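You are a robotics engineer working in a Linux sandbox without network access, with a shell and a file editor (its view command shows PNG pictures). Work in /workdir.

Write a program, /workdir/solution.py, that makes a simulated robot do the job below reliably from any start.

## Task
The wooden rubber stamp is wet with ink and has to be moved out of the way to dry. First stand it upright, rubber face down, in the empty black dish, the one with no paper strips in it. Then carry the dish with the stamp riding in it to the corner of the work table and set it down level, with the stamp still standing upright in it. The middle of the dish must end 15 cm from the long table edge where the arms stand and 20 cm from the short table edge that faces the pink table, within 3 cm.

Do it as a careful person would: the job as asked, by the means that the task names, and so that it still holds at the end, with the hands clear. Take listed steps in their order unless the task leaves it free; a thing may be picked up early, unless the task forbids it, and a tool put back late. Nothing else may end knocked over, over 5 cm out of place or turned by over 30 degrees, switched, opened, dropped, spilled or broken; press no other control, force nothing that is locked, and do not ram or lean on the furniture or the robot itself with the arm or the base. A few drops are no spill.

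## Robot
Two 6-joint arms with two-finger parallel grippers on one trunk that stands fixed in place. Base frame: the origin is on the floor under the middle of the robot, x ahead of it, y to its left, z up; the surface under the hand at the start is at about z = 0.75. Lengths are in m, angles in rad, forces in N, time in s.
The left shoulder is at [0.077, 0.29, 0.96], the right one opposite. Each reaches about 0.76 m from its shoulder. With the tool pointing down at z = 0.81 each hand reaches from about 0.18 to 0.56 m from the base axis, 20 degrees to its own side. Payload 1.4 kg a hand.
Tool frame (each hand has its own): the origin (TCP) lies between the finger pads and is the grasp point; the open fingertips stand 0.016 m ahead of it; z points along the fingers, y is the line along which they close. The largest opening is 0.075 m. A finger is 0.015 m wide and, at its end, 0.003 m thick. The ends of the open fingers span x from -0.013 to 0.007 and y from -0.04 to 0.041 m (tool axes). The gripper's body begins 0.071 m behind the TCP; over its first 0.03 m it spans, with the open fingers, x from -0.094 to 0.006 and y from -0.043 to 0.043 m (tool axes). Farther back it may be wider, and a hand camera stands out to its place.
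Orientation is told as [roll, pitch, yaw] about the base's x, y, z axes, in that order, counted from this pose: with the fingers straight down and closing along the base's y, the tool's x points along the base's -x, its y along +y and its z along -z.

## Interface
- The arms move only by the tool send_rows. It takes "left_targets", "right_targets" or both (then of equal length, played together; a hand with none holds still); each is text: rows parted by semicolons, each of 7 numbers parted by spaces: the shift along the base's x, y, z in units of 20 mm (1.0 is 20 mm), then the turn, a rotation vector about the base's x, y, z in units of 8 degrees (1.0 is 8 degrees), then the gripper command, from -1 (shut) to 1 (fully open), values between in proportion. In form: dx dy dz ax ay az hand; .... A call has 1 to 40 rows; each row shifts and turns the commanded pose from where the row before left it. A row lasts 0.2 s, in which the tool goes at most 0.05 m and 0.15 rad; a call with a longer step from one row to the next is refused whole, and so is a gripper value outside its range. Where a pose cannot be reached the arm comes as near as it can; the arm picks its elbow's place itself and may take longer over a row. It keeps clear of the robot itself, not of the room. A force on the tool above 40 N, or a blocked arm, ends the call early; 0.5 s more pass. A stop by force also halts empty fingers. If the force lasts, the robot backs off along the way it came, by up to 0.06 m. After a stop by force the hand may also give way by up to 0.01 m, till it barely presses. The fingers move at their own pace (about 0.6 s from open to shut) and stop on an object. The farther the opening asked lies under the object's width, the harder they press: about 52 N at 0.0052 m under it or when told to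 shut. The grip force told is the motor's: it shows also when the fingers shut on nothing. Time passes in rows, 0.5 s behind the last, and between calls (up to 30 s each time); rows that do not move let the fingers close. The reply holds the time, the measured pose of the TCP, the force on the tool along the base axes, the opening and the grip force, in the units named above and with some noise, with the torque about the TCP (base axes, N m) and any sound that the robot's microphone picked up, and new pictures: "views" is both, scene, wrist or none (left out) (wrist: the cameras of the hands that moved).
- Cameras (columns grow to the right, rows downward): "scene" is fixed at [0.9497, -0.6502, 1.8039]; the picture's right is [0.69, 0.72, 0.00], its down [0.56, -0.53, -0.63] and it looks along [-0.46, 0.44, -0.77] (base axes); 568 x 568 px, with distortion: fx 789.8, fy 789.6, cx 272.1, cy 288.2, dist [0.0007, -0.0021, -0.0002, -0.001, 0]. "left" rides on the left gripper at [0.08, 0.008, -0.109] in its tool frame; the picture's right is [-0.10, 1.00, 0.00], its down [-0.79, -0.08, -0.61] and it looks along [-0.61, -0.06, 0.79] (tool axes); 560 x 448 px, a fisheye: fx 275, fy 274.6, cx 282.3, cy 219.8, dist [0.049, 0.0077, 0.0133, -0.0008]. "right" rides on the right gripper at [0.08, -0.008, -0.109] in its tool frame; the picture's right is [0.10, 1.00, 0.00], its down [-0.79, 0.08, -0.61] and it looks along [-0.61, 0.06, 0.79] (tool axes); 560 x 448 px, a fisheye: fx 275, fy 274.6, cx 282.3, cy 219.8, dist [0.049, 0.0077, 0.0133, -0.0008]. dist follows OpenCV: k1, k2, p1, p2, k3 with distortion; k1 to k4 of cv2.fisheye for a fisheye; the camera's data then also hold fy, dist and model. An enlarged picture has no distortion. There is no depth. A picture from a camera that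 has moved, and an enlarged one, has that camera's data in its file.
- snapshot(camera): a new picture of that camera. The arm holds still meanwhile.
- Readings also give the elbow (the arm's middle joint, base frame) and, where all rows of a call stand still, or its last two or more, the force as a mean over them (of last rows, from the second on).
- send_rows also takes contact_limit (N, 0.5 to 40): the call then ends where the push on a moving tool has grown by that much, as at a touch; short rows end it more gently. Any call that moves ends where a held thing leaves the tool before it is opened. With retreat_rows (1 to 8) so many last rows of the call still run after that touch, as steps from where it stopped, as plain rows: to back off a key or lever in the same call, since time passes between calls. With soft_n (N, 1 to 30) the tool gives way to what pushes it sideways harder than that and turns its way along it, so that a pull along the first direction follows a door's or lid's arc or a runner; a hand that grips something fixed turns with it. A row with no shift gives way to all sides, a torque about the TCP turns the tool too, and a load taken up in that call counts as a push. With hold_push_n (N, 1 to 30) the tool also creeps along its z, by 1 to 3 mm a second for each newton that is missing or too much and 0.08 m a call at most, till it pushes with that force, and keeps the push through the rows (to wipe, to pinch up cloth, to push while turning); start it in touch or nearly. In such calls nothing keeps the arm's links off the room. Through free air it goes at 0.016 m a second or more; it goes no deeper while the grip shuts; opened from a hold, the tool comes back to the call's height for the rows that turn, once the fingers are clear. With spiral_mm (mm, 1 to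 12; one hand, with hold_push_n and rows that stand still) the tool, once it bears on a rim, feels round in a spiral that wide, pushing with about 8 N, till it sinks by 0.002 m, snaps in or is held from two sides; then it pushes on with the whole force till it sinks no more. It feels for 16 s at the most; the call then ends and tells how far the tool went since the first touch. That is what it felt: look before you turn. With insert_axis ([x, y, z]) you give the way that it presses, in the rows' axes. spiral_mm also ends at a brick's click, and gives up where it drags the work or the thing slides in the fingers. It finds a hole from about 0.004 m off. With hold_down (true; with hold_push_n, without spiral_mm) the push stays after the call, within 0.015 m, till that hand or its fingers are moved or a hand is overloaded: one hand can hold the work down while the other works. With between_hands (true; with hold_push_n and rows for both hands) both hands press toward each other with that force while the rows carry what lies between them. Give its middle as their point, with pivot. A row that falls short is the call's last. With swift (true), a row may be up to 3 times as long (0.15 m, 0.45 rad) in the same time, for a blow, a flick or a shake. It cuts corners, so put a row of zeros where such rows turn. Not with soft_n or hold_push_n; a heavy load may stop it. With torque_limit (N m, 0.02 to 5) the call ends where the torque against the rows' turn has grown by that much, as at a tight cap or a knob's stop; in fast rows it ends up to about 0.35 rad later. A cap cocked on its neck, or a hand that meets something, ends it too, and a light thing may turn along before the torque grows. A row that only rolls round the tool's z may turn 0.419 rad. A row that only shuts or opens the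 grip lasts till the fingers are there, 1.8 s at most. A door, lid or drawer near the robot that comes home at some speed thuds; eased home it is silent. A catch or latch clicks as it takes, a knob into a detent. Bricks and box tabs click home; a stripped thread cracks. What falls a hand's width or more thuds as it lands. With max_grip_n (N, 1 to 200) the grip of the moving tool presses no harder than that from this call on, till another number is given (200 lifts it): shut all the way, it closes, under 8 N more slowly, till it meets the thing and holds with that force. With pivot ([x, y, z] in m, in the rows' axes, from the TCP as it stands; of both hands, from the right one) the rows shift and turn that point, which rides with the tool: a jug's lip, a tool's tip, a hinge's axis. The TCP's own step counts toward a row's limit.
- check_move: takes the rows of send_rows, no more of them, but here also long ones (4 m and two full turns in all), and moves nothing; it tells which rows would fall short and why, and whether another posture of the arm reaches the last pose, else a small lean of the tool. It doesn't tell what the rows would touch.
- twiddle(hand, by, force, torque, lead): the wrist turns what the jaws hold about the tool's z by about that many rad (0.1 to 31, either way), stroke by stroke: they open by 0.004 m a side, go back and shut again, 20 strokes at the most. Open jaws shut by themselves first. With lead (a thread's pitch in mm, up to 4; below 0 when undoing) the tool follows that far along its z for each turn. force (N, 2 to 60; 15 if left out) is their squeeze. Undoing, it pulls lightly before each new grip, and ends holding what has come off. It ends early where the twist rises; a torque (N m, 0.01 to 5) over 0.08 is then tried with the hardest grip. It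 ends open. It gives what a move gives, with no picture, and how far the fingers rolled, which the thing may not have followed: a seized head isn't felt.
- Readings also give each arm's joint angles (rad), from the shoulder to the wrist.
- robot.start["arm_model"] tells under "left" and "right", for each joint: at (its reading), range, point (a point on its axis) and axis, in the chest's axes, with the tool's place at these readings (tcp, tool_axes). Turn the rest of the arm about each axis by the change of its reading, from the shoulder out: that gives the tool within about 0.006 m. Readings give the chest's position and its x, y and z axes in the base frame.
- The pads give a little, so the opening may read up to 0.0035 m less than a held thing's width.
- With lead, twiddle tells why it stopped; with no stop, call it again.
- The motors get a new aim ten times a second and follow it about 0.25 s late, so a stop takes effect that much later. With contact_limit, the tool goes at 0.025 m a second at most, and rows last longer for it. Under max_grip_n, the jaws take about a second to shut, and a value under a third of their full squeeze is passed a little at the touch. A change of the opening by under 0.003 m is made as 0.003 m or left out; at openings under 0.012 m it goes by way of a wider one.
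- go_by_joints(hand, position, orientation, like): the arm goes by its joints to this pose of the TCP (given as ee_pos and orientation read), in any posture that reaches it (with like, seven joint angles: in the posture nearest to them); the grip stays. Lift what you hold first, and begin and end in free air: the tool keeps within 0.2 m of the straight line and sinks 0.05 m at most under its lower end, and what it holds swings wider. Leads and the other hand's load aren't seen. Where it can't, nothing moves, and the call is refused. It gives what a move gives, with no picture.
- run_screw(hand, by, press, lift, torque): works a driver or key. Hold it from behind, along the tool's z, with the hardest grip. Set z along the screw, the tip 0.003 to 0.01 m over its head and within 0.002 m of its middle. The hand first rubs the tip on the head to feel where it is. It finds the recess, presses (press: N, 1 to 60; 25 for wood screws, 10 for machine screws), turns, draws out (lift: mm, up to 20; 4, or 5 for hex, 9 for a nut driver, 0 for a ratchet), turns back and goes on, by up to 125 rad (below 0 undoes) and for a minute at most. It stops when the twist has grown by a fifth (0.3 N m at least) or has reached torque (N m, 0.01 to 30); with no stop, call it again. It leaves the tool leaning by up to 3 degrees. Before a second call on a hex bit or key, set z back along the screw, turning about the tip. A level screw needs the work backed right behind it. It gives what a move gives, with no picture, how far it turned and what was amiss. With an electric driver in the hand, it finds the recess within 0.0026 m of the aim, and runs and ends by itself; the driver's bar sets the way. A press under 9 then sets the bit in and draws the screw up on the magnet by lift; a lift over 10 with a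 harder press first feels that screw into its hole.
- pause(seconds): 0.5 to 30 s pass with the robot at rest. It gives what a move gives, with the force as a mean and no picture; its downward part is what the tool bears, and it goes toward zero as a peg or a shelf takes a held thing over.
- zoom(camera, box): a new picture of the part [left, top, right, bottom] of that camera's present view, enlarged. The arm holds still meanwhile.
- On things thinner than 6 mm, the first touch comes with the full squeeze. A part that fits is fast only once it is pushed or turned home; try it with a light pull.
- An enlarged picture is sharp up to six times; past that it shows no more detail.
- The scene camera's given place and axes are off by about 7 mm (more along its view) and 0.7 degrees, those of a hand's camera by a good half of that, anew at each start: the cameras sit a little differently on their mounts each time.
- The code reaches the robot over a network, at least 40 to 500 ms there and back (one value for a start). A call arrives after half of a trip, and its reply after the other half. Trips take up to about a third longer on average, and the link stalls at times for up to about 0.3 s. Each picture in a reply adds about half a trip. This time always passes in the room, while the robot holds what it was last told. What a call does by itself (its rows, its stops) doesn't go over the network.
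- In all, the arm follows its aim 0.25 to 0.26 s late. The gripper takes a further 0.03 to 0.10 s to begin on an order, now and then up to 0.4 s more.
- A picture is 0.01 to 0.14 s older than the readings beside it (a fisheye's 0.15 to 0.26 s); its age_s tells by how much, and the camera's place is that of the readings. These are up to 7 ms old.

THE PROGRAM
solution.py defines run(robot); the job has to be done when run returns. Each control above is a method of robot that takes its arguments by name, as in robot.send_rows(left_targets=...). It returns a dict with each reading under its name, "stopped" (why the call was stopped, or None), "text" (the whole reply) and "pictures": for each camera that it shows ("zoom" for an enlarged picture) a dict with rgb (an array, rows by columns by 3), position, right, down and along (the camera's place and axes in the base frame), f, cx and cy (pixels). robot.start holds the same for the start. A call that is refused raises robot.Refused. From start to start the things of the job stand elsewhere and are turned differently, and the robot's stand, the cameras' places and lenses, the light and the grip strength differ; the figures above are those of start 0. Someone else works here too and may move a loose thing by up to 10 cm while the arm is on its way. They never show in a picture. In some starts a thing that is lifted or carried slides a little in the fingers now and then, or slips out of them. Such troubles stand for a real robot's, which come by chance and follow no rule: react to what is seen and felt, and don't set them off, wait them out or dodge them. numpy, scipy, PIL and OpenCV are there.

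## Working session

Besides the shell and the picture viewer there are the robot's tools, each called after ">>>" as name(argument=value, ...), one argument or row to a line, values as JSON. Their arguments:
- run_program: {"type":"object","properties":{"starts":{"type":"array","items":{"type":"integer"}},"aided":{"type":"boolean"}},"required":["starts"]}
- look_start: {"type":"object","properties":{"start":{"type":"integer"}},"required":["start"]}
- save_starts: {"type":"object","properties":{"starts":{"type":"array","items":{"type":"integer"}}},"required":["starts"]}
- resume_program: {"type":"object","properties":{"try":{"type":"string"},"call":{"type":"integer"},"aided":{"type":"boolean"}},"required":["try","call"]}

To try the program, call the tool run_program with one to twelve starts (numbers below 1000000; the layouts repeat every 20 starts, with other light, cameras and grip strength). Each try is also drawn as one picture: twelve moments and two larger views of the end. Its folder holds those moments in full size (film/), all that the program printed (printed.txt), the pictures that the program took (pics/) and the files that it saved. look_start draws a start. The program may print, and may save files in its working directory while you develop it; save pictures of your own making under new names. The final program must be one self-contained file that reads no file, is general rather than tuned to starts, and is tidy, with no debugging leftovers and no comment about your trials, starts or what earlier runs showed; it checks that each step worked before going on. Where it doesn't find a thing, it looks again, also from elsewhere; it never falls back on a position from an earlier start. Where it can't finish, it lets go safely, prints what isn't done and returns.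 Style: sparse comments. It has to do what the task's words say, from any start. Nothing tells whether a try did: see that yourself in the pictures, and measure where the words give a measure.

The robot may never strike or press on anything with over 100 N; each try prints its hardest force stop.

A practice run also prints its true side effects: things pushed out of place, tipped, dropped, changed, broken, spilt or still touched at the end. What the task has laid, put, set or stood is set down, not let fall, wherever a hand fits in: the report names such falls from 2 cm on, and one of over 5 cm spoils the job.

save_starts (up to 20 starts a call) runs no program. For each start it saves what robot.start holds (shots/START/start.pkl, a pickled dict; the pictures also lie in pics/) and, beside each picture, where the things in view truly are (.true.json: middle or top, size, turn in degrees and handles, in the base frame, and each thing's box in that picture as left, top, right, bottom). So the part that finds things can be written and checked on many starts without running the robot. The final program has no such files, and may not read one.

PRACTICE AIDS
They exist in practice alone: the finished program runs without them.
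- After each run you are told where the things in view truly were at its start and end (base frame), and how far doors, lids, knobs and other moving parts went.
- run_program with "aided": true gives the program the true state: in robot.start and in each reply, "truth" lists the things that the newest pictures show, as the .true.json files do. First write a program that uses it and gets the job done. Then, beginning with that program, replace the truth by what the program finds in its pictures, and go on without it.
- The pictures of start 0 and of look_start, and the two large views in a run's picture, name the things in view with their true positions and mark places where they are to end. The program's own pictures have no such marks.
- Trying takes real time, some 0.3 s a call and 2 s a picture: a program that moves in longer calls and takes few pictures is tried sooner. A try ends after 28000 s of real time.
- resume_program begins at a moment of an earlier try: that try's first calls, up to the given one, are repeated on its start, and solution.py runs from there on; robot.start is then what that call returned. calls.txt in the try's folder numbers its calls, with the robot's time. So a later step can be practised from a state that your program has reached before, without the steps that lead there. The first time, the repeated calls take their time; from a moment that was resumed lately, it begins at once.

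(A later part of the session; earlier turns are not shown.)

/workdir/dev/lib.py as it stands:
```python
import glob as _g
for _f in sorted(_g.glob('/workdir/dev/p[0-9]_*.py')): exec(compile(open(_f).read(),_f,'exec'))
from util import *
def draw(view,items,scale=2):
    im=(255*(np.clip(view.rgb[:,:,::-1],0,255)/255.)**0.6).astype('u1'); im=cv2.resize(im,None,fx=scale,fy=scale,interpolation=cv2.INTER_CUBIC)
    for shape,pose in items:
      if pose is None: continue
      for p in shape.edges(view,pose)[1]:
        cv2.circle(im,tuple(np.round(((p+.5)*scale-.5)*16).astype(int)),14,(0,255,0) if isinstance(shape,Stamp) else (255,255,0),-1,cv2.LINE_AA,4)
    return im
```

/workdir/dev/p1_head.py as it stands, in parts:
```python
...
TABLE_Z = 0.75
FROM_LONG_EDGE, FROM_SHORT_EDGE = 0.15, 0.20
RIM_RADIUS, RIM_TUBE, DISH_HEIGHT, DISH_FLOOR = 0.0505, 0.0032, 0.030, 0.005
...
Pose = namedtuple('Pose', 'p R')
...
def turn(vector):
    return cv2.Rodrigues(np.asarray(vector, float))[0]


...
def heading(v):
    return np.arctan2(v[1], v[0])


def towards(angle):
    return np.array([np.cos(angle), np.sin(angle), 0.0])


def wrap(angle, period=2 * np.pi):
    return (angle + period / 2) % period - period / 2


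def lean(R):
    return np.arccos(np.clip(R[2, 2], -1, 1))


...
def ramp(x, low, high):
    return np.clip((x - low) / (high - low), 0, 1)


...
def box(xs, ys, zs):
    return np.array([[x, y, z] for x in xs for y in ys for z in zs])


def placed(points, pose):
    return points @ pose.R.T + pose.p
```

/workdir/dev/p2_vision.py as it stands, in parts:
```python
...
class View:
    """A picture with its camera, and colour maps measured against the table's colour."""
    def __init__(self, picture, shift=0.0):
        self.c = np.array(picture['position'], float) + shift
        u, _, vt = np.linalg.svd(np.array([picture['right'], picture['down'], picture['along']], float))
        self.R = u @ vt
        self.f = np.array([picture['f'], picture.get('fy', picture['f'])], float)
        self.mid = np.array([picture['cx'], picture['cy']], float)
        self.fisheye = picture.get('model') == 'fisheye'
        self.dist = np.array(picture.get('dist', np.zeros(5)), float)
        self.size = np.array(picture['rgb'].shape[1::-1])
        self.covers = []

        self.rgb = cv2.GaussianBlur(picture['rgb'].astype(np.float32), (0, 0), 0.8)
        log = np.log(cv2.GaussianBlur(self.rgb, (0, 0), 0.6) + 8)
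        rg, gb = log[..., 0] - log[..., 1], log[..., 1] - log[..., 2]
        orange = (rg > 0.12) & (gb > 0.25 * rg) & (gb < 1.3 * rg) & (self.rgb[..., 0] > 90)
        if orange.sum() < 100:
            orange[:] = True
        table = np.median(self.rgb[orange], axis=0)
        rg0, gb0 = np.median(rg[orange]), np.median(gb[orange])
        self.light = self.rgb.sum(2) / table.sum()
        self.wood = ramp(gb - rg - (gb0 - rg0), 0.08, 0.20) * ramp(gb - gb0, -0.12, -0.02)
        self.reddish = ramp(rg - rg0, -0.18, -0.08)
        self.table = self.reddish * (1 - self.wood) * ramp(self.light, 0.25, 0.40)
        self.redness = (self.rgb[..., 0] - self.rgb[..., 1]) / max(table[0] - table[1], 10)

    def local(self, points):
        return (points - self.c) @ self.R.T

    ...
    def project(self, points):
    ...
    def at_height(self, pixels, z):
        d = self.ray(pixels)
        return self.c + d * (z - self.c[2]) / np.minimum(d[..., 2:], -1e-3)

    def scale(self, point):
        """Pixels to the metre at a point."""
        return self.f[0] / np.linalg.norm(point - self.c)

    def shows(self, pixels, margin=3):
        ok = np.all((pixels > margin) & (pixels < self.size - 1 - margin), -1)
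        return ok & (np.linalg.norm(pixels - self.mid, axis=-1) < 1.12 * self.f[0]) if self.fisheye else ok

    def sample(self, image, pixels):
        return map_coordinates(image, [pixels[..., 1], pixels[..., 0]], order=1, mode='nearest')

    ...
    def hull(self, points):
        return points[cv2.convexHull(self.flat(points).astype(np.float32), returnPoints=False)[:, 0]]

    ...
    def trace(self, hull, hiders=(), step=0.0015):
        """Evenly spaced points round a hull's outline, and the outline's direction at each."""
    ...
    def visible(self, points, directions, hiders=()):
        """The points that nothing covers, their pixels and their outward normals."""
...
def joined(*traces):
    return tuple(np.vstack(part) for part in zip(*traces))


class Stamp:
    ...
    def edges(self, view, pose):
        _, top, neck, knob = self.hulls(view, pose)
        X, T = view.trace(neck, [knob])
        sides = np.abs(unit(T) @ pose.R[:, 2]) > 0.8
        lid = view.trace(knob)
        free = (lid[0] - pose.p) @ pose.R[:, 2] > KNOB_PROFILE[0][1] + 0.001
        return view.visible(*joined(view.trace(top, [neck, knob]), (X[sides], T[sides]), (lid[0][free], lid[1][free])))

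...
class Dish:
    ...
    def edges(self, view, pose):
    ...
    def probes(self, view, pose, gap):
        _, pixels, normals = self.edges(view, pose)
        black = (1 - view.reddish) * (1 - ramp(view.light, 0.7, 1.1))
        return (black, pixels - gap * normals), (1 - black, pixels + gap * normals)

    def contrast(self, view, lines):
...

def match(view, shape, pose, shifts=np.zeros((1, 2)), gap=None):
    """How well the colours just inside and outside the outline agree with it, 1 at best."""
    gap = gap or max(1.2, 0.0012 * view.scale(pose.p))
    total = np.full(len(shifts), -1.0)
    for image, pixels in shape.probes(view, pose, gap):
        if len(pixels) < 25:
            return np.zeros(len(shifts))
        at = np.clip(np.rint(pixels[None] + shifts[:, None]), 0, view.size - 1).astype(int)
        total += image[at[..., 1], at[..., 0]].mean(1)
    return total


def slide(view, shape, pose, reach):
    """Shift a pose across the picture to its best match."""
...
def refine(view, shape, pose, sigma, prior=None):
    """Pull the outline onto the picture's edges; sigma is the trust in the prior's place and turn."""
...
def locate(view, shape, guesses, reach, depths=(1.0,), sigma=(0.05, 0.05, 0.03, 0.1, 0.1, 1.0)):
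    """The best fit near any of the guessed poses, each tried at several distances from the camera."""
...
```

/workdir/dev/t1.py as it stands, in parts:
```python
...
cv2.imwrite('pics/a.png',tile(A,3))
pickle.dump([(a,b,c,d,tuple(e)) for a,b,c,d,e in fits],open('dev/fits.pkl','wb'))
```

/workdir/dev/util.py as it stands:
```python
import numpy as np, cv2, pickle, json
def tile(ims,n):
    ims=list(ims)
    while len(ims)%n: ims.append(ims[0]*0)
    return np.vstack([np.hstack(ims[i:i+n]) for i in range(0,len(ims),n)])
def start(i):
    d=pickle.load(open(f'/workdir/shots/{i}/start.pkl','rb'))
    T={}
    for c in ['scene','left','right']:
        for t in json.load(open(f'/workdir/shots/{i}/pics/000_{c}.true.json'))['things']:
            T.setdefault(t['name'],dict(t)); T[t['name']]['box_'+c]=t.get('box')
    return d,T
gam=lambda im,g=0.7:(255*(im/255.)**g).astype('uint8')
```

View /workdir/pics/a.png

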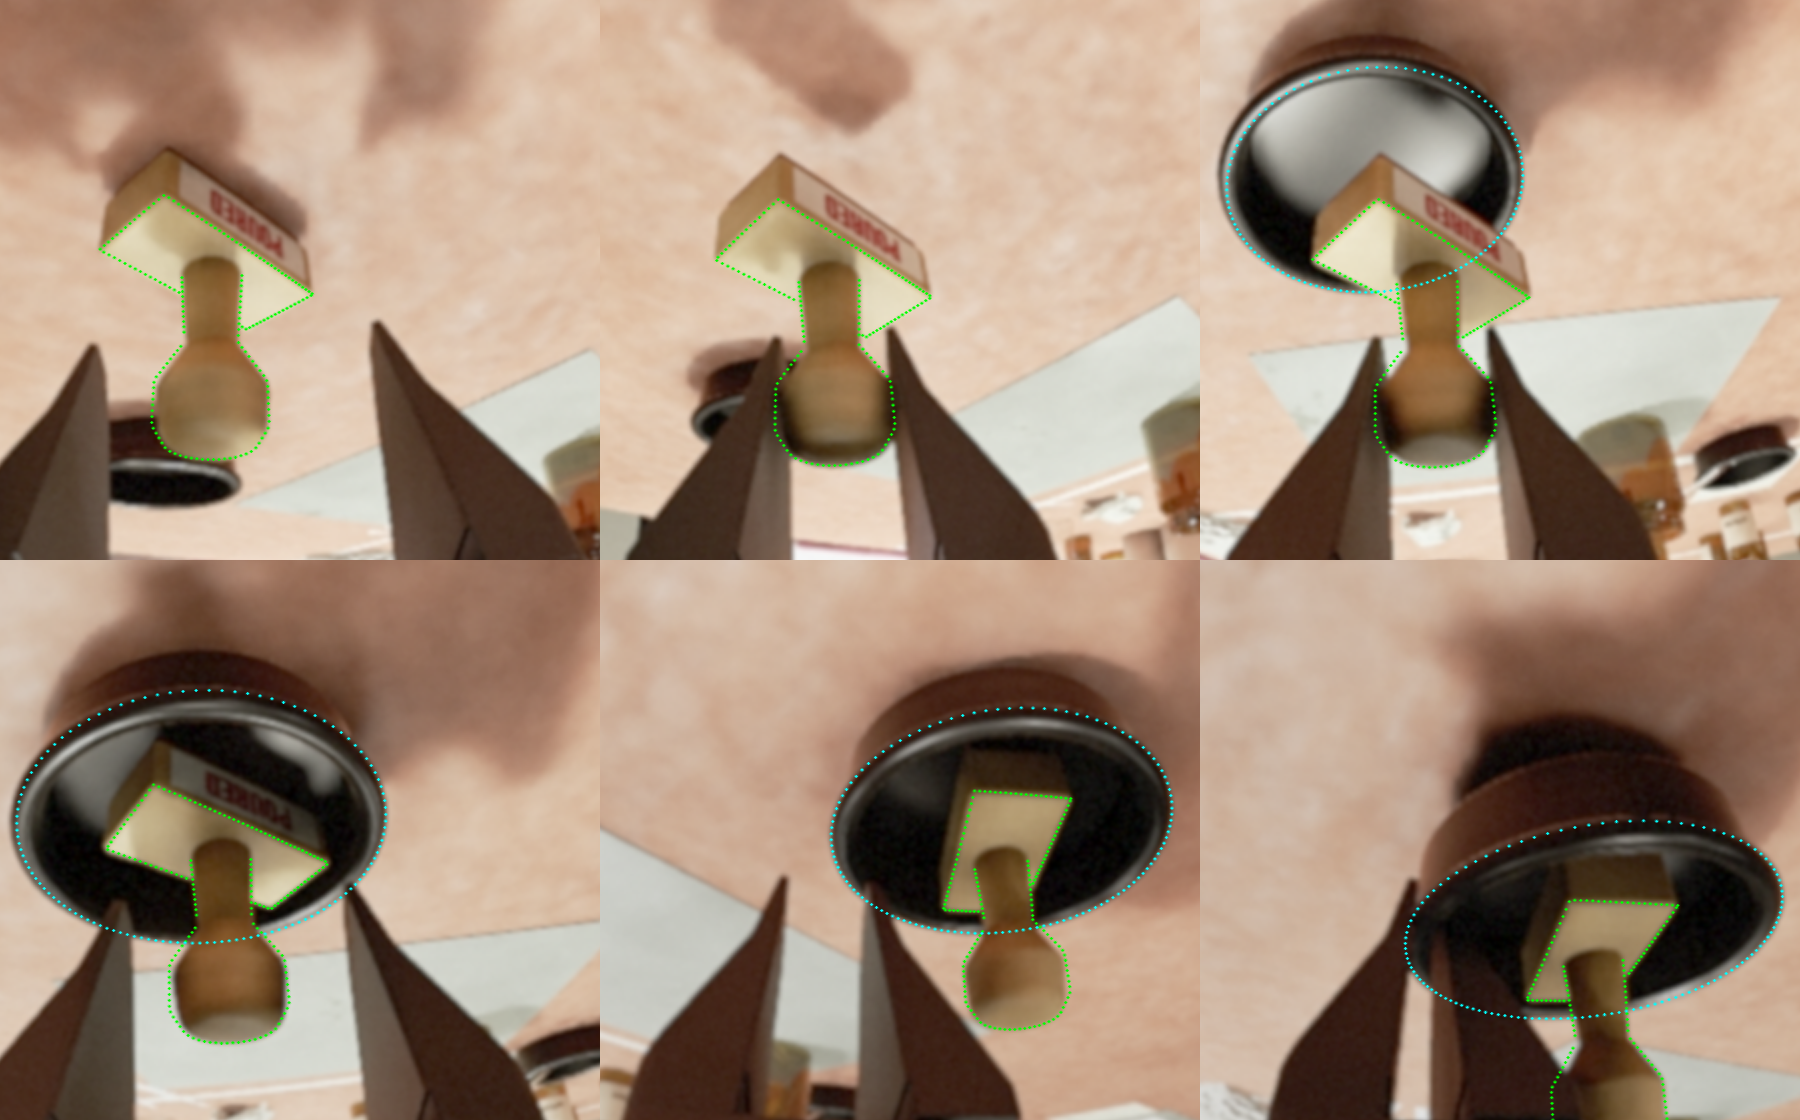

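```bash
cd /workdir; cat > dev/t2.py <<'EOF'
import sys,time; sys.path.insert(0,'/workdir/dev')
from lib import *
np.set_printoptions(linewidth=200,precision=2,suppress=True)
F=pickle.load(open('dev/fits.pkl','rb'))
for k,tag,kind,pic,s in F:
    if kind=='d' and tag=='fish' and k in (7,10,14):
        v=View(pic); X,px,n=Dish().edges(v,Sight(*s)); sc=v.scale(s[0])
        mm=np.arange(-7,6,1.)
        L=px[:,None]+n[:,None]*(mm*sc/1000)[:,None]
        near=n[:,1]<-0.7; far=n[:,1]>0.7; side=~near&~far
        rg=np.log(v.rgb[...,0]+8)-np.log(v.rgb[...,1]+8)
        for nm,m in (('near',near),('side',side),('far',far)):
            print(k,nm,'red',np.median(v.sample(v.redness,L[m]),0),'\n       lig',np.median(v.sample(v.light,L[m]),0))
EOF
python3 dev/t2.py
```

```text
7 near red [0.07 0.07 0.08 0.09 0.1  0.14 0.2  0.32 0.48 0.53 0.52 0.52 0.54] 
       lig [0.34 0.28 0.26 0.15 0.07 0.04 0.04 0.06 0.11 0.11 0.08 0.08 0.08]
7 side red [0.05 0.06 0.05 0.06 0.08 0.11 0.24 0.41 0.62 0.78 0.85 0.88 0.9 ] 
       lig [0.03 0.06 0.13 0.19 0.26 0.28 0.25 0.37 0.41 0.71 0.95 1.02 1.01]
7 far red [0.05 0.05 0.05 0.06 0.07 0.1  0.21 0.49 0.76 0.88 0.9  0.89 0.91] 
       lig [0.02 0.02 0.02 0.05 0.19 0.22 0.27 0.37 0.63 0.91 1.02 1.02 1.01]
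10 near red [0.08 0.08 0.09 0.1  0.12 0.16 0.23 0.36 0.46 0.5  0.49 0.51 0.53] 
       lig [0.14 0.26 0.32 0.25 0.13 0.06 0.06 0.11 0.16 0.15 0.12 0.13 0.13]
10 side red [0.02 0.02 0.03 0.04 0.06 0.13 0.31 0.61 0.88 1.04 1.09 1.1  1.1 ] 
       lig [0.02 0.04 0.07 0.14 0.16 0.14 0.15 0.32 0.51 0.59 0.6  0.63 0.65]
10 far red [0.03 0.03 0.03 0.04 0.06 0.12 0.28 0.58 0.81 0.92 0.94 0.94 0.94] 
       lig [0.01 0.02 0.02 0.05 0.15 0.2  0.27 0.49 0.76 0.84 0.91 0.84 0.82]
14 near red [0.06 0.06 0.06 0.06 0.07 0.12 0.2  0.34 0.49 0.51 0.47 0.44 0.48] 
       lig [0.06 0.09 0.08 0.04 0.03 0.03 0.04 0.09 0.17 0.14 0.09 0.08 0.09]
14 side red [0.04 0.05 0.04 0.05 0.08 0.13 0.26 0.57 0.85 0.93 0.95 0.96 0.99] 
       lig [0.03 0.03 0.04 0.05 0.06 0.09 0.16 0.41 0.8  0.95 0.97 0.96 0.96]
14 far red [0.15 0.18 0.17 0.13 0.12 0.13 0.24 0.51 0.78 0.86 0.87 0.88 0.9 ] 
       lig [0.04 0.04 0.04 0.05 0.14 0.23 0.33 0.53 0.83 0.99 1.01 1.   1.  ]
```

```bash
cd /workdir; python3 - <<'EOF'
s=open('dev/p2_vision.py').read()
s=s.replace("""        self.reddish = ramp(rg - rg0, -0.18, -0.08)
        self.table = self.reddish * (1 - self.wood) * ramp(self.light, 0.25, 0.40)
        self.redness = (self.rgb[..., 0] - self.rgb[..., 1]) / max(table[0] - table[1], 10)
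""","""        self.redness = (self.rgb[..., 0] - self.rgb[..., 1]) / max(table[0] - table[1], 10)
        self.black = (1 - ramp(self.redness, 0.22, 0.42)) * (1 - ramp(self.light, 0.6, 0.9))
        self.table = (self.redness > 0.5) & (self.light > 0.35) & (self.wood < 0.5)
""")
s=s.replace("""        black = (1 - view.reddish) * (1 - ramp(view.light, 0.7, 1.1))
        return (black, pixels - gap * normals), (1 - black, pixels + gap * normals)
""","""        return (view.black, pixels - 1.5 * gap * normals), (1 - view.black, pixels + 1.5 * gap * normals)
""")
s=s.replace('''def match(view''','''class Fingertips:
    middle = 0.0

    def __init__(self, width):
        self.parts = [finger(width, side, FINGER[:3]) for side in (-1, 1)]

    def edges(self, view, pose):
        X, T = joined(*(view.trace(view.hull(placed(part, pose)), step=0.0007) for part in self.parts))
        low = (X - pose.p) @ pose.R[:, 2] > FINGER[2][0] + 0.004
        return view.visible(X[low], T[low])

    def probes(self, view, pose, gap):
        _, pixels, normals = self.edges(view, pose)
        bright = ramp(view.light, 0.35, 0.6)
        return (1 - bright, pixels - 0.6 * gap * normals), (bright, pixels + gap * normals)

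    def contrast(self, view, lines):
        profile = view.sample(view.light, lines)
        return (profile[:, 4:] - profile[:, :-4]) / 2


def finger(width, side, sections):
    return np.vstack([box((back, front), (side * width / 2, side * (width / 2 + thickness)), (z,))
                      for z, back, front, thickness in sections])


def match(view''')
s+='''def from_above(view, image, z):
    """A picture laid flat on the plane at height z, over the part of the room near the arms."""
    x, y = np.meshgrid(np.arange(0.15, 0.95, MAP_CELL), np.arange(-0.70, 0.75, MAP_CELL), indexing='ij')
    points = np.stack([x, y, np.full(x.shape, z)], -1)
    pixels = view.project(points).astype(np.float32)
    shown = view.shows(pixels) & (view.local(points)[..., 2] > 0.03)
    return cv2.remap(image.astype(np.float32), pixels, None, cv2.INTER_LINEAR) * shown, shown, points


def holds_paper(view, dish):
    """Paper strips show as thin white lines that run across a dish's rim."""
    a = np.linspace(0, 2 * np.pi, 360, endpoint=False)
    radii = RIM_RADIUS + np.linspace(-0.012, 0.012, 9)
    rings = dish.p + UP * DISH_HEIGHT + radii[:, None, None] * np.c_[np.cos(a), np.sin(a), 0 * a]
    white = ramp(view.light, 0.9, 1.1) * (view.redness < 0.35) * (view.wood < 0.3)
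    crossing = view.sample(white, view.project(rings)) > 0.5
    return crossing.any(1).all()


def find_dish(view, shape):
    black, shown, points = from_above(view, view.black, TABLE_Z + DISH_HEIGHT)
    r = MAP_CELL * np.hypot(*np.mgrid[-36:37, -36:37])
    score = np.zeros(black.shape, np.float32)
    for radius in np.array([0.92, 1.0, 1.08]) * (RIM_RADIUS + RIM_TUBE):
        inner, outer = ((np.abs(r - radius - d) < 0.003).astype(np.float32) for d in (-0.005, 0.005))
        score = np.maximum(score, cv2.filter2D(black, -1, inner / inner.sum())
                           + cv2.filter2D(shown - black, -1, outer / outer.sum()) - 1)
    found = []
    for _ in range(3):
        at = np.unravel_index(score.argmax(), score.shape)
        if score[at] < 0.25:
            break
        score[np.linalg.norm(points - points[at], axis=-1) < 0.06] = 0
        dish = locate(view, shape, [Pose(points[at] - UP * DISH_HEIGHT, np.eye(3))], 0.009, (0.92, 0.96, 1.0, 1.04, 1.08))
        if dish.quality > SURE and abs(dish.p[2] - TABLE_Z) < 0.08 and not holds_paper(view, dish):
            found.append(dish)
    return max(found, key=lambda s: s.quality, default=None)


def wood_patches(view):
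    """Where on the table there is a patch of wood colour about as large as the stamp."""
    mask = cv2.morphologyEx((view.wood > 0.5).astype(np.uint8), cv2.MORPH_OPEN, np.ones((3, 3)))
    _, _, stats, middles = cv2.connectedComponentsWithStats(cv2.morphologyEx(mask, cv2.MORPH_CLOSE, np.ones((5, 5))))
    patches = []
    for area, middle in zip(stats[1:, cv2.CC_STAT_AREA], middles[1:]):
        point = view.at_height(middle, TABLE_Z + Stamp.middle)
        size = area / view.scale(point) ** 2
        if 0.0005 < size < 0.005 and 0.2 < point[0] < 0.75 and abs(point[1]) < 0.7:
            patches.append((size, middle))
    return [middle for _, middle in sorted(patches, key=lambda s: abs(s[0] - 0.002))[:3]]


def find_stamp(view):
    found = []
    for pixel in wood_patches(view):
        foot = view.at_height(pixel, TABLE_Z + Stamp.middle) - UP * Stamp.middle
        guesses = [Pose(foot, turn(UP * a)) for a in np.arange(0, np.pi, np.pi / 12)]
        found.append(locate(view, Stamp(), guesses, 0.015, (0.92, 1.0, 1.08) if view.near else (1.0,)))
    return max((s for s in found if s.quality > SURE), key=lambda s: s.quality, default=None)


def table_edge(points, inside, outward):
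    """The line (normal, offset) through most border points that has the table on one side."""
    best = None
    for angle in heading(outward) + np.radians(np.arange(-20, 20.1, 0.25)):
        normal = towards(angle)[:2]
        near = np.abs(points @ normal - np.percentile(inside @ normal, 99.9) - 0.002) < 0.005
        if best is None or near.sum() > best.sum():
            best = near
    if best.sum() * MAP_CELL < 0.08:
        return None
    middle = points[best].mean(0)
    normal = np.linalg.svd(points[best] - middle, full_matrices=False)[2][1]
    normal = normal * np.sign(normal @ outward[:2])
    return normal, normal @ middle


def find_goal(view):
    """The dish's place, from the edge at the arms and the short edge at the pink table on their right."""
    table, shown, points = from_above(view, view.table, TABLE_Z)
    mask = cv2.morphologyEx((table > 0.5).astype(np.uint8), cv2.MORPH_OPEN, np.ones((5, 5)))
    count, labels, stats, _ = cv2.connectedComponentsWithStats(mask)
    if count < 2:
        return None
    mask = (labels == 1 + stats[1:, cv2.CC_STAT_AREA].argmax()).astype(np.uint8)
    rim = (mask > cv2.erode(mask, np.ones((3, 3)), borderValue=0))
    clear = cv2.erode(shown.astype(np.uint8), np.ones((7, 7)), borderValue=0) > 0
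    border, inside = points[rim & clear][:, :2], points[mask > 0][::5, :2]
    edges = [table_edge(border, inside, outward) for outward in (towards(np.pi), towards(-np.pi / 2))]
    if any(edge is None for edge in edges) or abs(edges[0][0] @ edges[1][0]) > 0.1:
        return None
    normals, offsets = (np.array(part) for part in zip(*edges))
    return np.r_[np.linalg.solve(normals, offsets + MAP_CELL / 2 - [FROM_LONG_EDGE, FROM_SHORT_EDGE]), TABLE_Z]


'''
s=s.replace("        self.covers = []\n","        self.near = self.c[2] < TABLE_Z + 0.45\n        self.covers = []\n")
open('dev/p2_vision.py','w').write(s)
s=open('dev/p1_head.py').read()
s=s.replace("\nUP = np","""# Sections of a finger: z, back and front x in the tool frame, thickness.
FINGER = [(0.016, -0.006, 0.006, 0.003), (0.003, -0.014, 0.007, 0.005), (-0.012, -0.028, 0.007, 0.0075), (-0.046, -0.080, 0.007, 0.024)]

MAP_CELL = 0.002
SURE = 0.4

UP = np""")
open('dev/p1_head.py','w').write(s)
EOF
cat > dev/t3.py <<'EOF'
import sys,time; sys.path.insert(0,'/workdir/dev')
from lib import *
np.set_printoptions(linewidth=200,precision=1,suppress=True)
rat=[]
for i in map(int,sys.argv[1:]):
    d,T=start(i); t0=time.time()
    v=View(d['pictures']['scene'])
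    D=find_dish(v,Dish()); S=find_stamp(v); G=find_goal(v)
    dt=np.array(T['empty dish']['centre'])+[0,0,.015]; st=np.array(T['rubber stamp']['centre']); gt=np.array(T['work table corner by the pink table']['top'])+[.02,0,0]
    m=f'{i} '
    if D is not None:
        c=D.p+D.R[:,2]*.03; e=(v.at_height(v.project(c),.78)-dt)[:2]*1000; r=np.linalg.norm(c-v.c)/np.linalg.norm(dt-v.c); rat.append(r)
        m+=f'dish {e} q{D.quality:.2f} ratio {r:.3f} lean {np.degrees(lean(D.R)):.1f}'
    else: m+='NO DISH'; e=0
    if S is not None:
        c=S.p+S.R[:,2]*.039
        m+=f" | stamp {(v.at_height(v.project(c),.789)-st)[:2]*1000-e} yaw {np.degrees(wrap(heading(S.R[:,0])-np.radians(T['rubber stamp']['yaw']),np.pi)):.0f} q{S.quality:.2f} ratio {np.linalg.norm(c-v.c)/np.linalg.norm(st-v.c):.3f} lean {np.degrees(lean(S.R)):.1f}"
    else: m+=' | NO STAMP'
    m+=f' | goal {(G-gt)[:2]*1000-e}' if G is not None else ' | NO GOAL'
    print(m,round(time.time()-t0,1))
print(np.mean(rat),np.median(rat),np.std(rat))
EOF
python3 dev/t3.py $(seq 0 19)
```

```text
0 dish [ -7.7 -16.2] q0.93 ratio 0.990 lean 1.2 | stamp [-3.1 -2.7] yaw 1 q0.96 ratio 1.007 lean 1.0 | goal [0.4 6.3] 0.5
1 dish [4.1 1.4] q0.90 ratio 0.983 lean 0.9 | stamp [-1.5  0.1] yaw -0 q0.92 ratio 1.009 lean 1.7 | goal [-1.7  3.6] 0.7
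2 dish [11.3  5.4] q0.77 ratio 0.993 lean 1.0 | stamp [-4.   0.2] yaw 0 q0.92 ratio 1.020 lean 1.4 | goal [ 2.2 11.5] 0.5
3 dish [-4.9 14. ] q0.97 ratio 0.986 lean 1.0 | stamp [-0.2  1.5] yaw -1 q0.93 ratio 1.011 lean 2.3 | goal [-4.1  0.9] 0.5
4 dish [-3.   4.3] q0.94 ratio 0.987 lean 1.1 | stamp [0.1 0.6] yaw 0 q0.92 ratio 1.008 lean 2.1 | goal [-0.9  4.7] 0.4
5 dish [6.  0.2] q0.83 ratio 0.985 lean 0.8 | stamp [ 0.4 -0.4] yaw -0 q0.89 ratio 1.011 lean 0.9 | goal [-4.5 -0.4] 0.6
6 dish [-1.7 -9.3] q0.86 ratio 0.972 lean 9.5 | stamp [-6.9  1.2] yaw -1 q0.90 ratio 1.003 lean 1.3 | goal [-13.7  -6.1] 0.6
7 dish [-7.7  6.9] q0.62 ratio 0.994 lean 1.0 | stamp [-2.1  2.4] yaw 1 q0.89 ratio 1.032 lean 0.7 | goal [-1.5  3.9] 0.4
8 dish [-2.4 -0.4] q0.85 ratio 0.991 lean 1.6 | stamp [-1.1  0.3] yaw -0 q0.92 ratio 1.014 lean 1.2 | goal [-3.5  5. ] 0.6
9 dish [6.3 2.9] q0.98 ratio 0.978 lean 1.0 | stamp [-1.2  1.2] yaw -0 q0.95 ratio 1.010 lean 1.6 | goal [-1.9 -0.5] 0.6
10 dish [ -1.8 -13.2] q0.84 ratio 0.961 lean 0.8 | stamp [-2.6  1.7] yaw 1 q0.90 ratio 0.994 lean 1.3 | goal [-6.7 -7.7] 0.4
11 dish [-4.4  3.2] q0.80 ratio 0.977 lean 1.5 | NO STAMP | goal [-10.5  -9.8] 0.7
12 dish [-18.2  -8. ] q0.75 ratio 0.995 lean 2.1 | stamp [-1.9  2.9] yaw 0 q0.91 ratio 1.010 lean 2.1 | goal [-10.1  -4.8] 0.7
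13 dish [8.  6.3] q0.96 ratio 0.975 lean 1.6 | stamp [-0.4  0.1] yaw 0 q0.94 ratio 1.002 lean 1.9 | goal [-3.8 -0.6] 0.6
14 dish [-7.9 -3.1] q0.97 ratio 0.983 lean 2.2 | stamp [-0.3  0. ] yaw -1 q0.86 ratio 1.000 lean 2.9 | goal [-6.3 -2.2] 0.5
15 dish [ 0.  -2.3] q0.93 ratio 0.993 lean 1.0 | stamp [-1.7 -3.2] yaw 1 q0.95 ratio 1.027 lean 0.7 | goal [-0.7  5.4] 0.6
16 dish [-9.4 -3.4] q0.81 ratio 0.976 lean 1.2 | stamp [0.7 2.8] yaw -1 q0.90 ratio 1.011 lean 0.4 | goal [-10.4  -8.4] 0.4
17 dish [-13.7   3.2] q0.84 ratio 0.985 lean 0.9 | stamp [ 0.2 -1.8] yaw 0 q0.98 ratio 1.022 lean 0.3 | goal [-4.1  4.8] 0.5
18 dish [-15.7  11.1] q0.99 ratio 0.973 lean 1.9 | stamp [4.2 2.7] yaw 0 q0.96 ratio 1.002 lean 2.1 | goal [-6.  -0.8] 0.5
19 dish [8.9 7.9] q0.75 ratio 0.995 lean 1.7 | stamp [-4.5 -3.2] yaw 1 q0.94 ratio 1.014 lean 0.7 | goal [0.8 9.8] 0.7
0.9835272766449943 0.9850482257889379 0.00909030551127185
```

>>> save_starts(
  starts=[20,21,22,23,24,25,26,27,28,29,30,31,32,33,34,35,36,37,38,39],
)

```text
shots/20: start.pkl, pics/000_scene.true.json, pics/000_right.true.json, pics/000_left.true.json
shots/21: start.pkl, pics/000_scene.true.json, pics/000_right.true.json, pics/000_left.true.json
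shots/22: start.pkl, pics/000_scene.true.json, pics/000_right.true.json, pics/000_left.true.json
shots/23: start.pkl, pics/000_scene.true.json, pics/000_right.true.json, pics/000_left.true.json
shots/24: start.pkl, pics/000_scene.true.json, pics/000_right.true.json, pics/000_left.true.json
shots/25: start.pkl, pics/000_scene.true.json, pics/000_right.true.json, pics/000_left.true.json
shots/26: start.pkl, pics/000_scene.true.json, pics/000_right.true.json, pics/000_left.true.json
shots/27: start.pkl, pics/000_scene.true.json, pics/000_right.true.json, pics/000_left.true.json
shots/28: start.pkl, pics/000_scene.true.json, pics/000_right.true.json, pics/000_left.true.json
shots/29: start.pkl, pics/000_scene.true.json, pics/000_right.true.json, pics/000_left.true.json
shots/30: start.pkl, pics/000_scene.true.json, pics/000_right.true.json, pics/000_left.true.json
shots/31: start.pkl, pics/000_scene.true.json, pics/000_right.true.json, pics/000_left.true.json
shots/32: start.pkl, pics/000_scene.true.json, pics/000_right.true.json, pics/000_left.true.json
shots/33: start.pkl, pics/000_scene.true.json, pics/000_right.true.json, pics/000_left.true.json
shots/34: start.pkl, pics/000_scene.true.json, pics/000_right.true.json, pics/000_left.true.json
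shots/35: start.pkl, pics/000_scene.true.json, pics/000_right.true.json, pics/000_left.true.json
shots/36: start.pkl, pics/000_scene.true.json, pics/000_right.true.json, pics/000_left.true.json
shots/37: start.pkl, pics/000_scene.true.json, pics/000_right.true.json, pics/000_left.true.json
shots/38: start.pkl, pics/000_scene.true.json, pics/000_right.true.json, pics/000_left.true.json
shots/39: start.pkl, pics/000_scene.true.json, pics/000_right.true.json, pics/000_left.true.json
```

```bash
cd /workdir; python3 dev/t3.py $(seq 20 39); cat > dev/t4.py <<'EOF'
import sys,time; sys.path.insert(0,'/workdir/dev')
from lib import *
np.set_printoptions(linewidth=200,precision=1,suppress=True)
d,T=start(11); v=View(d['pictures']['scene']); print(wood_patches(v),T['rubber stamp']['box_scene'])
W=cv2.resize(np.dstack([v.wood*255]*3).astype('u1')[280:420,280:420],(420,420),interpolation=cv2.INTER_NEAREST)
A=[W];E=[]
for i in range(40):
    d,T=start(i)
    for h in ('left','right'):
        v=View(d['pictures'][h]); tool=Pose(np.array(d[h+'_ee_pos']),Rotation.from_euler('xyz',d[h+'_orientation']).as_matrix()@TOOL_DOWN)
        F=Fingertips(d[h+'_gripper_width'])
        s=locate(v,F,[tool],0.012,(0.94,0.97,1,1.03,1.06),sigma=(.01,.01,.01,.007,.007,.007))
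        e=(s.p-tool.p)@tool.R*1000
        if s.quality>0.7:
            E.append(e); 
            if len(A)<8: A.append(cv2.resize(draw(v,[(F,s)],4)[560:1060,760:1560],(672,420))[:,:420] if len(A)%2 else cv2.resize(draw(v,[(F,s)],4)[560:1060,760:1560],(672,420))[:,-420:])
E=np.array(E); print(len(E),E.mean(0),E.std(0),abs(E).max(0))
cv2.imwrite('pics/a.png',tile(A,4))
EOF
python3 dev/t4.py
```

```text
20 dish [9.1 9.9] q0.89 ratio 0.989 lean 0.7 | stamp [-3.  -4.3] yaw 0 q0.83 ratio 1.022 lean 0.5 | goal [2.5 8.2] 0.5
21 dish [ 6.2 -2. ] q0.94 ratio 0.993 lean 1.6 | stamp [-2.3 -1.1] yaw -2 q0.87 ratio 1.015 lean 1.4 | goal [-4.9  3.7] 0.7
22 dish [-5.3  0.2] q0.61 ratio 0.999 lean 2.4 | stamp [-2.3 -3.5] yaw -1 q0.88 ratio 1.021 lean 0.1 | goal [-6.6 -3.6] 0.5
23 dish [-3.1  9.4] q0.87 ratio 0.996 lean 6.6 | stamp [ 3.4 -4.8] yaw 0 q0.83 ratio 1.034 lean 0.5 | NO GOAL 0.8
24 dish [  8.5 -16.2] q0.91 ratio 0.984 lean 0.1 | stamp [-1. -1.] yaw -0 q0.93 ratio 1.018 lean 0.1 | goal [-1.4  5.2] 0.5
25 dish [ 1.7 -6.4] q0.85 ratio 0.993 lean 1.2 | stamp [-1.7 -1.8] yaw -1 q0.76 ratio 1.010 lean 0.7 | goal [3.1 9.6] 0.4
26 dish [ 13.7 -19.2] q0.76 ratio 0.989 lean 1.1 | NO STAMP | goal [-7.5  6.1] 0.3
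27 NO DISH | stamp [-12.1  -0.9] yaw -0 q0.95 ratio 1.005 lean 1.4 | goal [-19.   -3.4] 0.5
28 dish [ 7.  -9.7] q0.54 ratio 0.983 lean 2.6 | stamp [-0.3 -1.4] yaw 0 q0.90 ratio 1.014 lean 0.8 | goal [-10.7  -1.5] 0.7
29 dish [25.6  2.3] q0.75 ratio 0.988 lean 0.7 | stamp [-0.1 -4.3] yaw -1 q0.92 ratio 1.018 lean 0.9 | goal [ 5.5 11.6] 0.6
30 dish [0.7 0.8] q0.77 ratio 0.989 lean 1.4 | stamp [-0.6  2.1] yaw 0 q0.93 ratio 1.025 lean 0.7 | goal [-4.3  4.2] 0.7
31 dish [11.8  0.9] q0.93 ratio 0.969 lean 0.5 | stamp [-1.6  0.8] yaw -1 q0.83 ratio 0.998 lean 1.3 | goal [-1.2  1.7] 0.7
32 dish [  2.6 -12.5] q0.91 ratio 0.997 lean 0.5 | stamp [ 0.8 -4.7] yaw 0 q0.84 ratio 1.012 lean 1.2 | goal [-5.2  4.5] 0.6
33 dish [ 4.8 -6.8] q0.91 ratio 0.986 lean 0.9 | NO STAMP | goal [-3.2  1.6] 0.6
34 dish [-4.6  4.1] q0.97 ratio 0.998 lean 3.7 | stamp [-2.1 -3.3] yaw -1 q0.85 ratio 1.012 lean 2.7 | goal [-2.2  6.9] 0.6
35 dish [2.4 2.1] q0.79 ratio 0.981 lean 0.5 | stamp [-0.8  1.4] yaw 1 q0.88 ratio 1.006 lean 0.8 | goal [-3.4  0.9] 0.6
36 dish [-3.2  4.1] q0.99 ratio 0.988 lean 2.2 | stamp [ 1.1 -1.1] yaw -0 q0.95 ratio 1.017 lean 1.2 | goal [-4.7  1.8] 0.5
37 dish [15.7  8.6] q0.75 ratio 0.994 lean 1.2 | stamp [-4.2 -5.5] yaw 0 q0.96 ratio 1.014 lean 1.0 | goal [0.5 9.7] 0.6
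38 dish [  3.5 -10.1] q0.67 ratio 0.991 lean 1.0 | NO STAMP | goal [-9.9 -1.6] 0.6
39 dish [-10.2  -7.2] q0.82 ratio 0.972 lean 1.1 | stamp [2.3 2. ] yaw 0 q0.94 ratio 1.001 lean 1.2 | goal [-3.7 -4.8] 0.6
0.9883118039152092 0.9887119198214674 0.007907854976254791
[array([524.3, 354.9]), array([457.6, 347.7]), array([551.3, 333. ])] [329, 331, 364, 374]
70 [ 0.  -0.2 -2.6] [3.6 2.3 3.9] [ 9.4  6.  11. ]
```

View /workdir/pics/a.png

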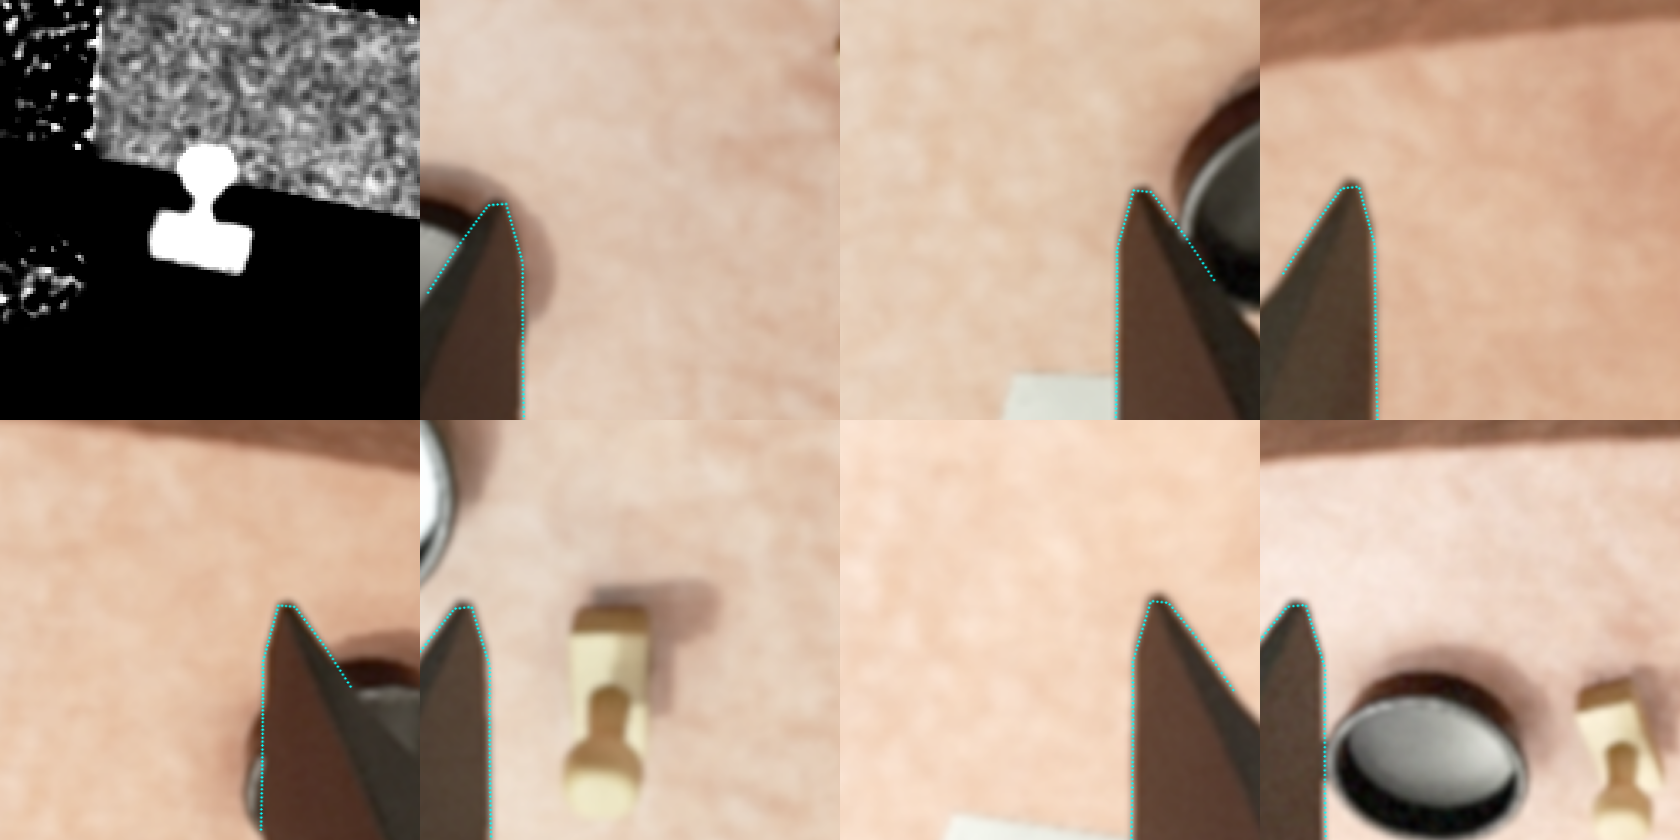

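```bash
cd /workdir; python3 - <<'EOF'
s=open('dev/p2_vision.py').read()
s=s.replace("""        self.wood = ramp(gb - rg - (gb0 - rg0), 0.08, 0.20) * ramp(gb - gb0, -0.12, -0.02)
""","""        yellowness = (self.rgb[..., 1] - self.rgb[..., 2]) / max(table[1] - table[2], 10)
        vivid = np.maximum(ramp(yellowness, 0.65, 0.95), ramp(gb - gb0, 0.08, 0.18))
        self.wood = ramp(gb - rg - (gb0 - rg0), 0.08, 0.20) * vivid
""")
open('dev/p2_vision.py','w').write(s)
EOF
python3 dev/t3.py 11 26 33 38; python3 -c "
import sys; sys.path.insert(0,'dev')
from lib import *
A=[]
for i in (23,27,26):
    d,T=start(i); v=View(d['pictures']['scene'])
    A.append(np.vstack([d['pictures']['scene']['rgb'][:,:,::-1],(np.dstack([v.black*.6,v.wood,v.table*.6])*255).astype('u1')]))
cv2.imwrite('pics/a.png',cv2.resize(np.hstack(A),None,fx=.85,fy=.85,interpolation=cv2.INTER_AREA))
"
```

```text
11 dish [-4.4  3.2] q0.80 ratio 0.977 lean 1.5 | stamp [-3.   1.6] yaw -2 q0.88 ratio 0.990 lean 0.6 | goal [-10.5  -9.8] 0.5
26 dish [ 13.7 -19.2] q0.76 ratio 0.989 lean 1.1 | stamp [ 5.  -7.2] yaw -2 q0.89 ratio 1.012 lean 0.7 | goal [-7.5  6.1] 0.5
33 dish [ 4.8 -6.8] q0.91 ratio 0.986 lean 0.9 | stamp [-1.1 -0.6] yaw -1 q0.87 ratio 0.996 lean 1.0 | goal [-3.2  1.6] 0.6
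38 dish [  3.5 -10.1] q0.67 ratio 0.991 lean 1.0 | stamp [-0.3 -1.9] yaw 0 q0.93 ratio 1.016 lean 0.6 | goal [-9.9 -1.6] 0.5
0.9856506314382045 0.9872730269851777 0.005424790557885794
```

View /workdir/pics/a.png

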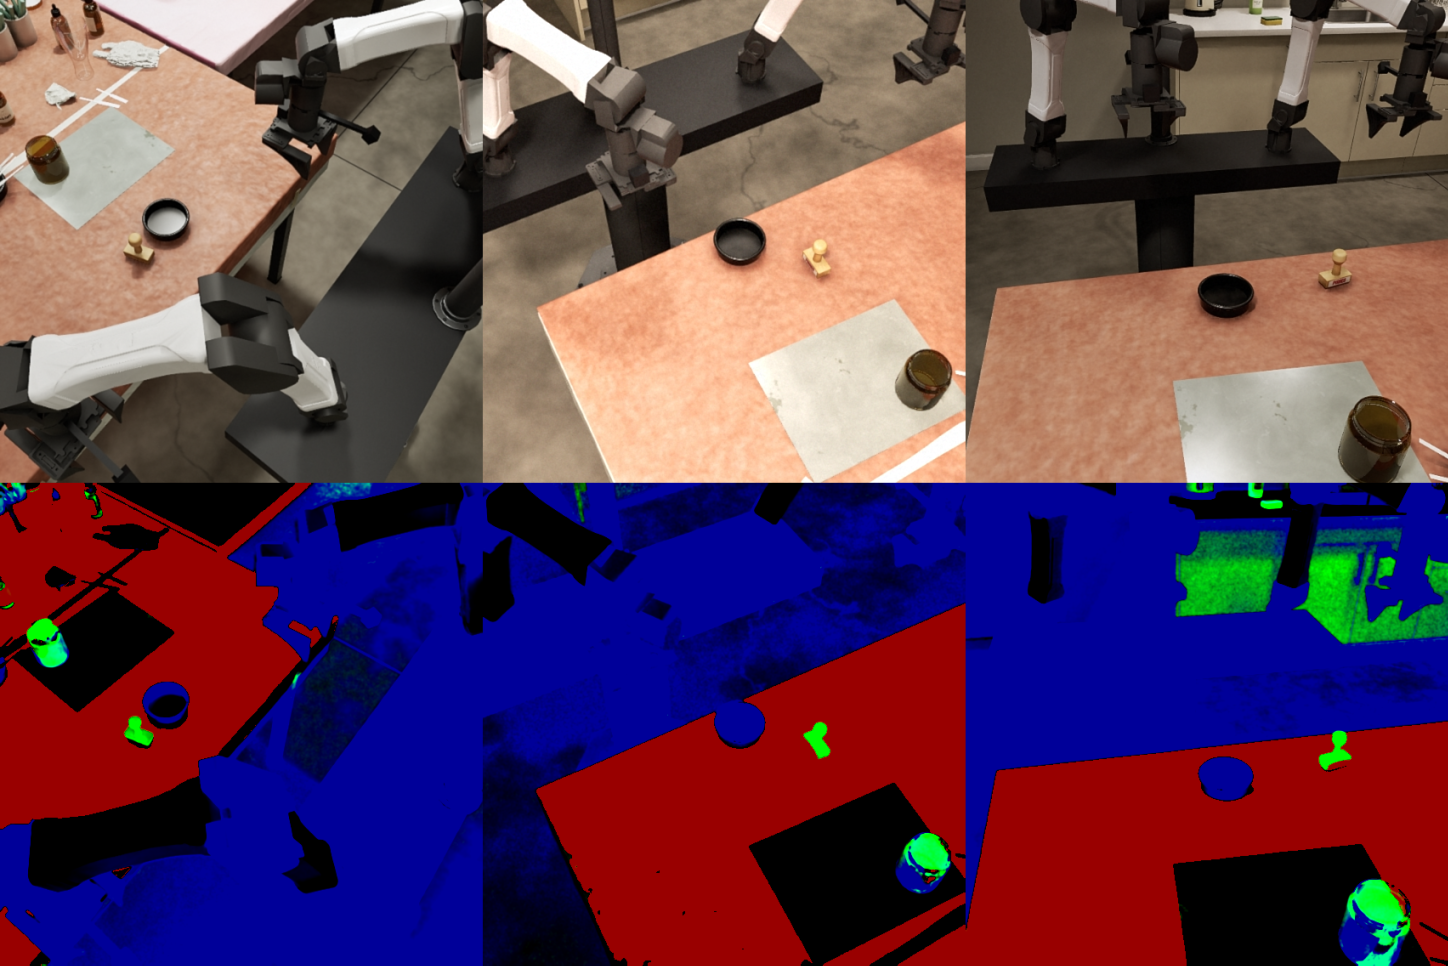

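```bash
cd /workdir; python3 -c "
import sys; sys.path.insert(0,'dev')
from lib import *
d,T=start(27); v=View(d['pictures']['scene'])
p=np.array(T['empty dish']['centre'])-[0,0,.015]
for reach in (0.009,0.03):
  for k in (0.92,0.96,1,1.04,1.08):
    s=slide(v,Dish(),Pose(p+(k-1)*(p+UP*.03-v.c),np.eye(3)),reach); r=refine(v,Dish(),s,(0.05, 0.05, 0.03, 0.1, 0.1, 1.0)); print(reach,k,s.p-p,s.quality,r.p-p,r.quality,holds_paper(v,r))
X,px,n=Dish().edges(v,r); print(v.sample(v.redness,px-2*n).round(2)[::4], v.sample(v.light,px-2*n).round(2)[::4])
"
```

```text
0.009 0.92 [ 0.04533002 -0.03563309  0.09543884] 0.3779006600379944 [ 0.01614417 -0.02059048  0.04528141] 0.3281819224357605 False
0.009 0.96 [ 0.01713421 -0.02163644  0.04962331] 0.5960384011268616 [ 0.00982868 -0.01685399  0.0363701 ] 0.34792476892471313 False
0.009 1 [-0.00935941 -0.00489657  0.00382785] 0.7525951266288757 [ 0.00453397 -0.01349575  0.02842329] 0.36686092615127563 False
0.009 1.04 [-0.03704979  0.01249156 -0.04097503] 0.7006608843803406 [-0.00198983 -0.00861894  0.01777663] 0.39398545026779175 False
0.009 1.08 [-0.06069378  0.0276872  -0.08911634] 0.4733790159225464 [-0.0140387   0.00108377 -0.00264768] 0.4167422652244568 False
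0.03 0.92 [ 0.04247955 -0.04325436  0.09424526] 0.4668274521827698 [ 0.01524304 -0.02003902  0.04397759] 0.32773178815841675 False
0.03 0.96 [ 0.01713421 -0.02163644  0.04962331] 0.5960384011268616 [ 0.00982868 -0.01685399  0.0363701 ] 0.34792476892471313 False
0.03 1 [-0.00935941 -0.00489657  0.00382785] 0.7525951266288757 [ 0.00453397 -0.01349575  0.02842329] 0.36686092615127563 False
0.03 1.04 [-0.03704979  0.01249156 -0.04097503] 0.7006608843803406 [-0.00198983 -0.00861894  0.01777663] 0.39398545026779175 False
0.03 1.08 [-0.06069378  0.0276872  -0.08911634] 0.4733790159225464 [-0.0140387   0.00108377 -0.00264768] 0.4167422652244568 False
[0.46 0.49 0.53 0.36 0.24 0.17 0.1  0.12 0.11 0.12 0.17 0.16 0.11 0.08
 0.06 0.05 0.03 0.02 0.05 0.06 0.12 0.29 0.44 0.48 0.47 0.43 0.4  0.4
 0.39 0.41] [0.15 0.21 0.28 0.21 0.25 0.19 0.16 0.13 0.17 0.19 0.25 0.45 0.5  0.3
 0.14 0.05 0.03 0.01 0.03 0.1  0.29 0.29 0.25 0.21 0.17 0.13 0.1  0.11
 0.1  0.13]
```

>>> save_starts(
  starts=[40,41,42,43,44,45,46,47,48,49,50,51,52,53,54,55,56,57,58,59],
)

```text
shots/40: start.pkl, pics/000_scene.true.json, pics/000_right.true.json, pics/000_left.true.json
shots/41: start.pkl, pics/000_scene.true.json, pics/000_right.true.json, pics/000_left.true.json
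shots/42: start.pkl, pics/000_scene.true.json, pics/000_right.true.json, pics/000_left.true.json
shots/43: start.pkl, pics/000_scene.true.json, pics/000_right.true.json, pics/000_left.true.json
shots/44: start.pkl, pics/000_scene.true.json, pics/000_right.true.json, pics/000_left.true.json
shots/45: start.pkl, pics/000_scene.true.json, pics/000_right.true.json, pics/000_left.true.json
shots/46: start.pkl, pics/000_scene.true.json, pics/000_right.true.json, pics/000_left.true.json
shots/47: start.pkl, pics/000_scene.true.json, pics/000_right.true.json, pics/000_left.true.json
shots/48: start.pkl, pics/000_scene.true.json, pics/000_right.true.json, pics/000_left.true.json
shots/49: start.pkl, pics/000_scene.true.json, pics/000_right.true.json, pics/000_left.true.json
shots/50: start.pkl, pics/000_scene.true.json, pics/000_right.true.json, pics/000_left.true.json
shots/51: start.pkl, pics/000_scene.true.json, pics/000_right.true.json, pics/000_left.true.json
shots/52: start.pkl, pics/000_scene.true.json, pics/000_right.true.json, pics/000_left.true.json
shots/53: start.pkl, pics/000_scene.true.json, pics/000_right.true.json, pics/000_left.true.json
shots/54: start.pkl, pics/000_scene.true.json, pics/000_right.true.json, pics/000_left.true.json
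shots/55: start.pkl, pics/000_scene.true.json, pics/000_right.true.json, pics/000_left.true.json
shots/56: start.pkl, pics/000_scene.true.json, pics/000_right.true.json, pics/000_left.true.json
shots/57: start.pkl, pics/000_scene.true.json, pics/000_right.true.json, pics/000_left.true.json
shots/58: start.pkl, pics/000_scene.true.json, pics/000_right.true.json, pics/000_left.true.json
shots/59: start.pkl, pics/000_scene.true.json, pics/000_right.true.json, pics/000_left.true.json
```

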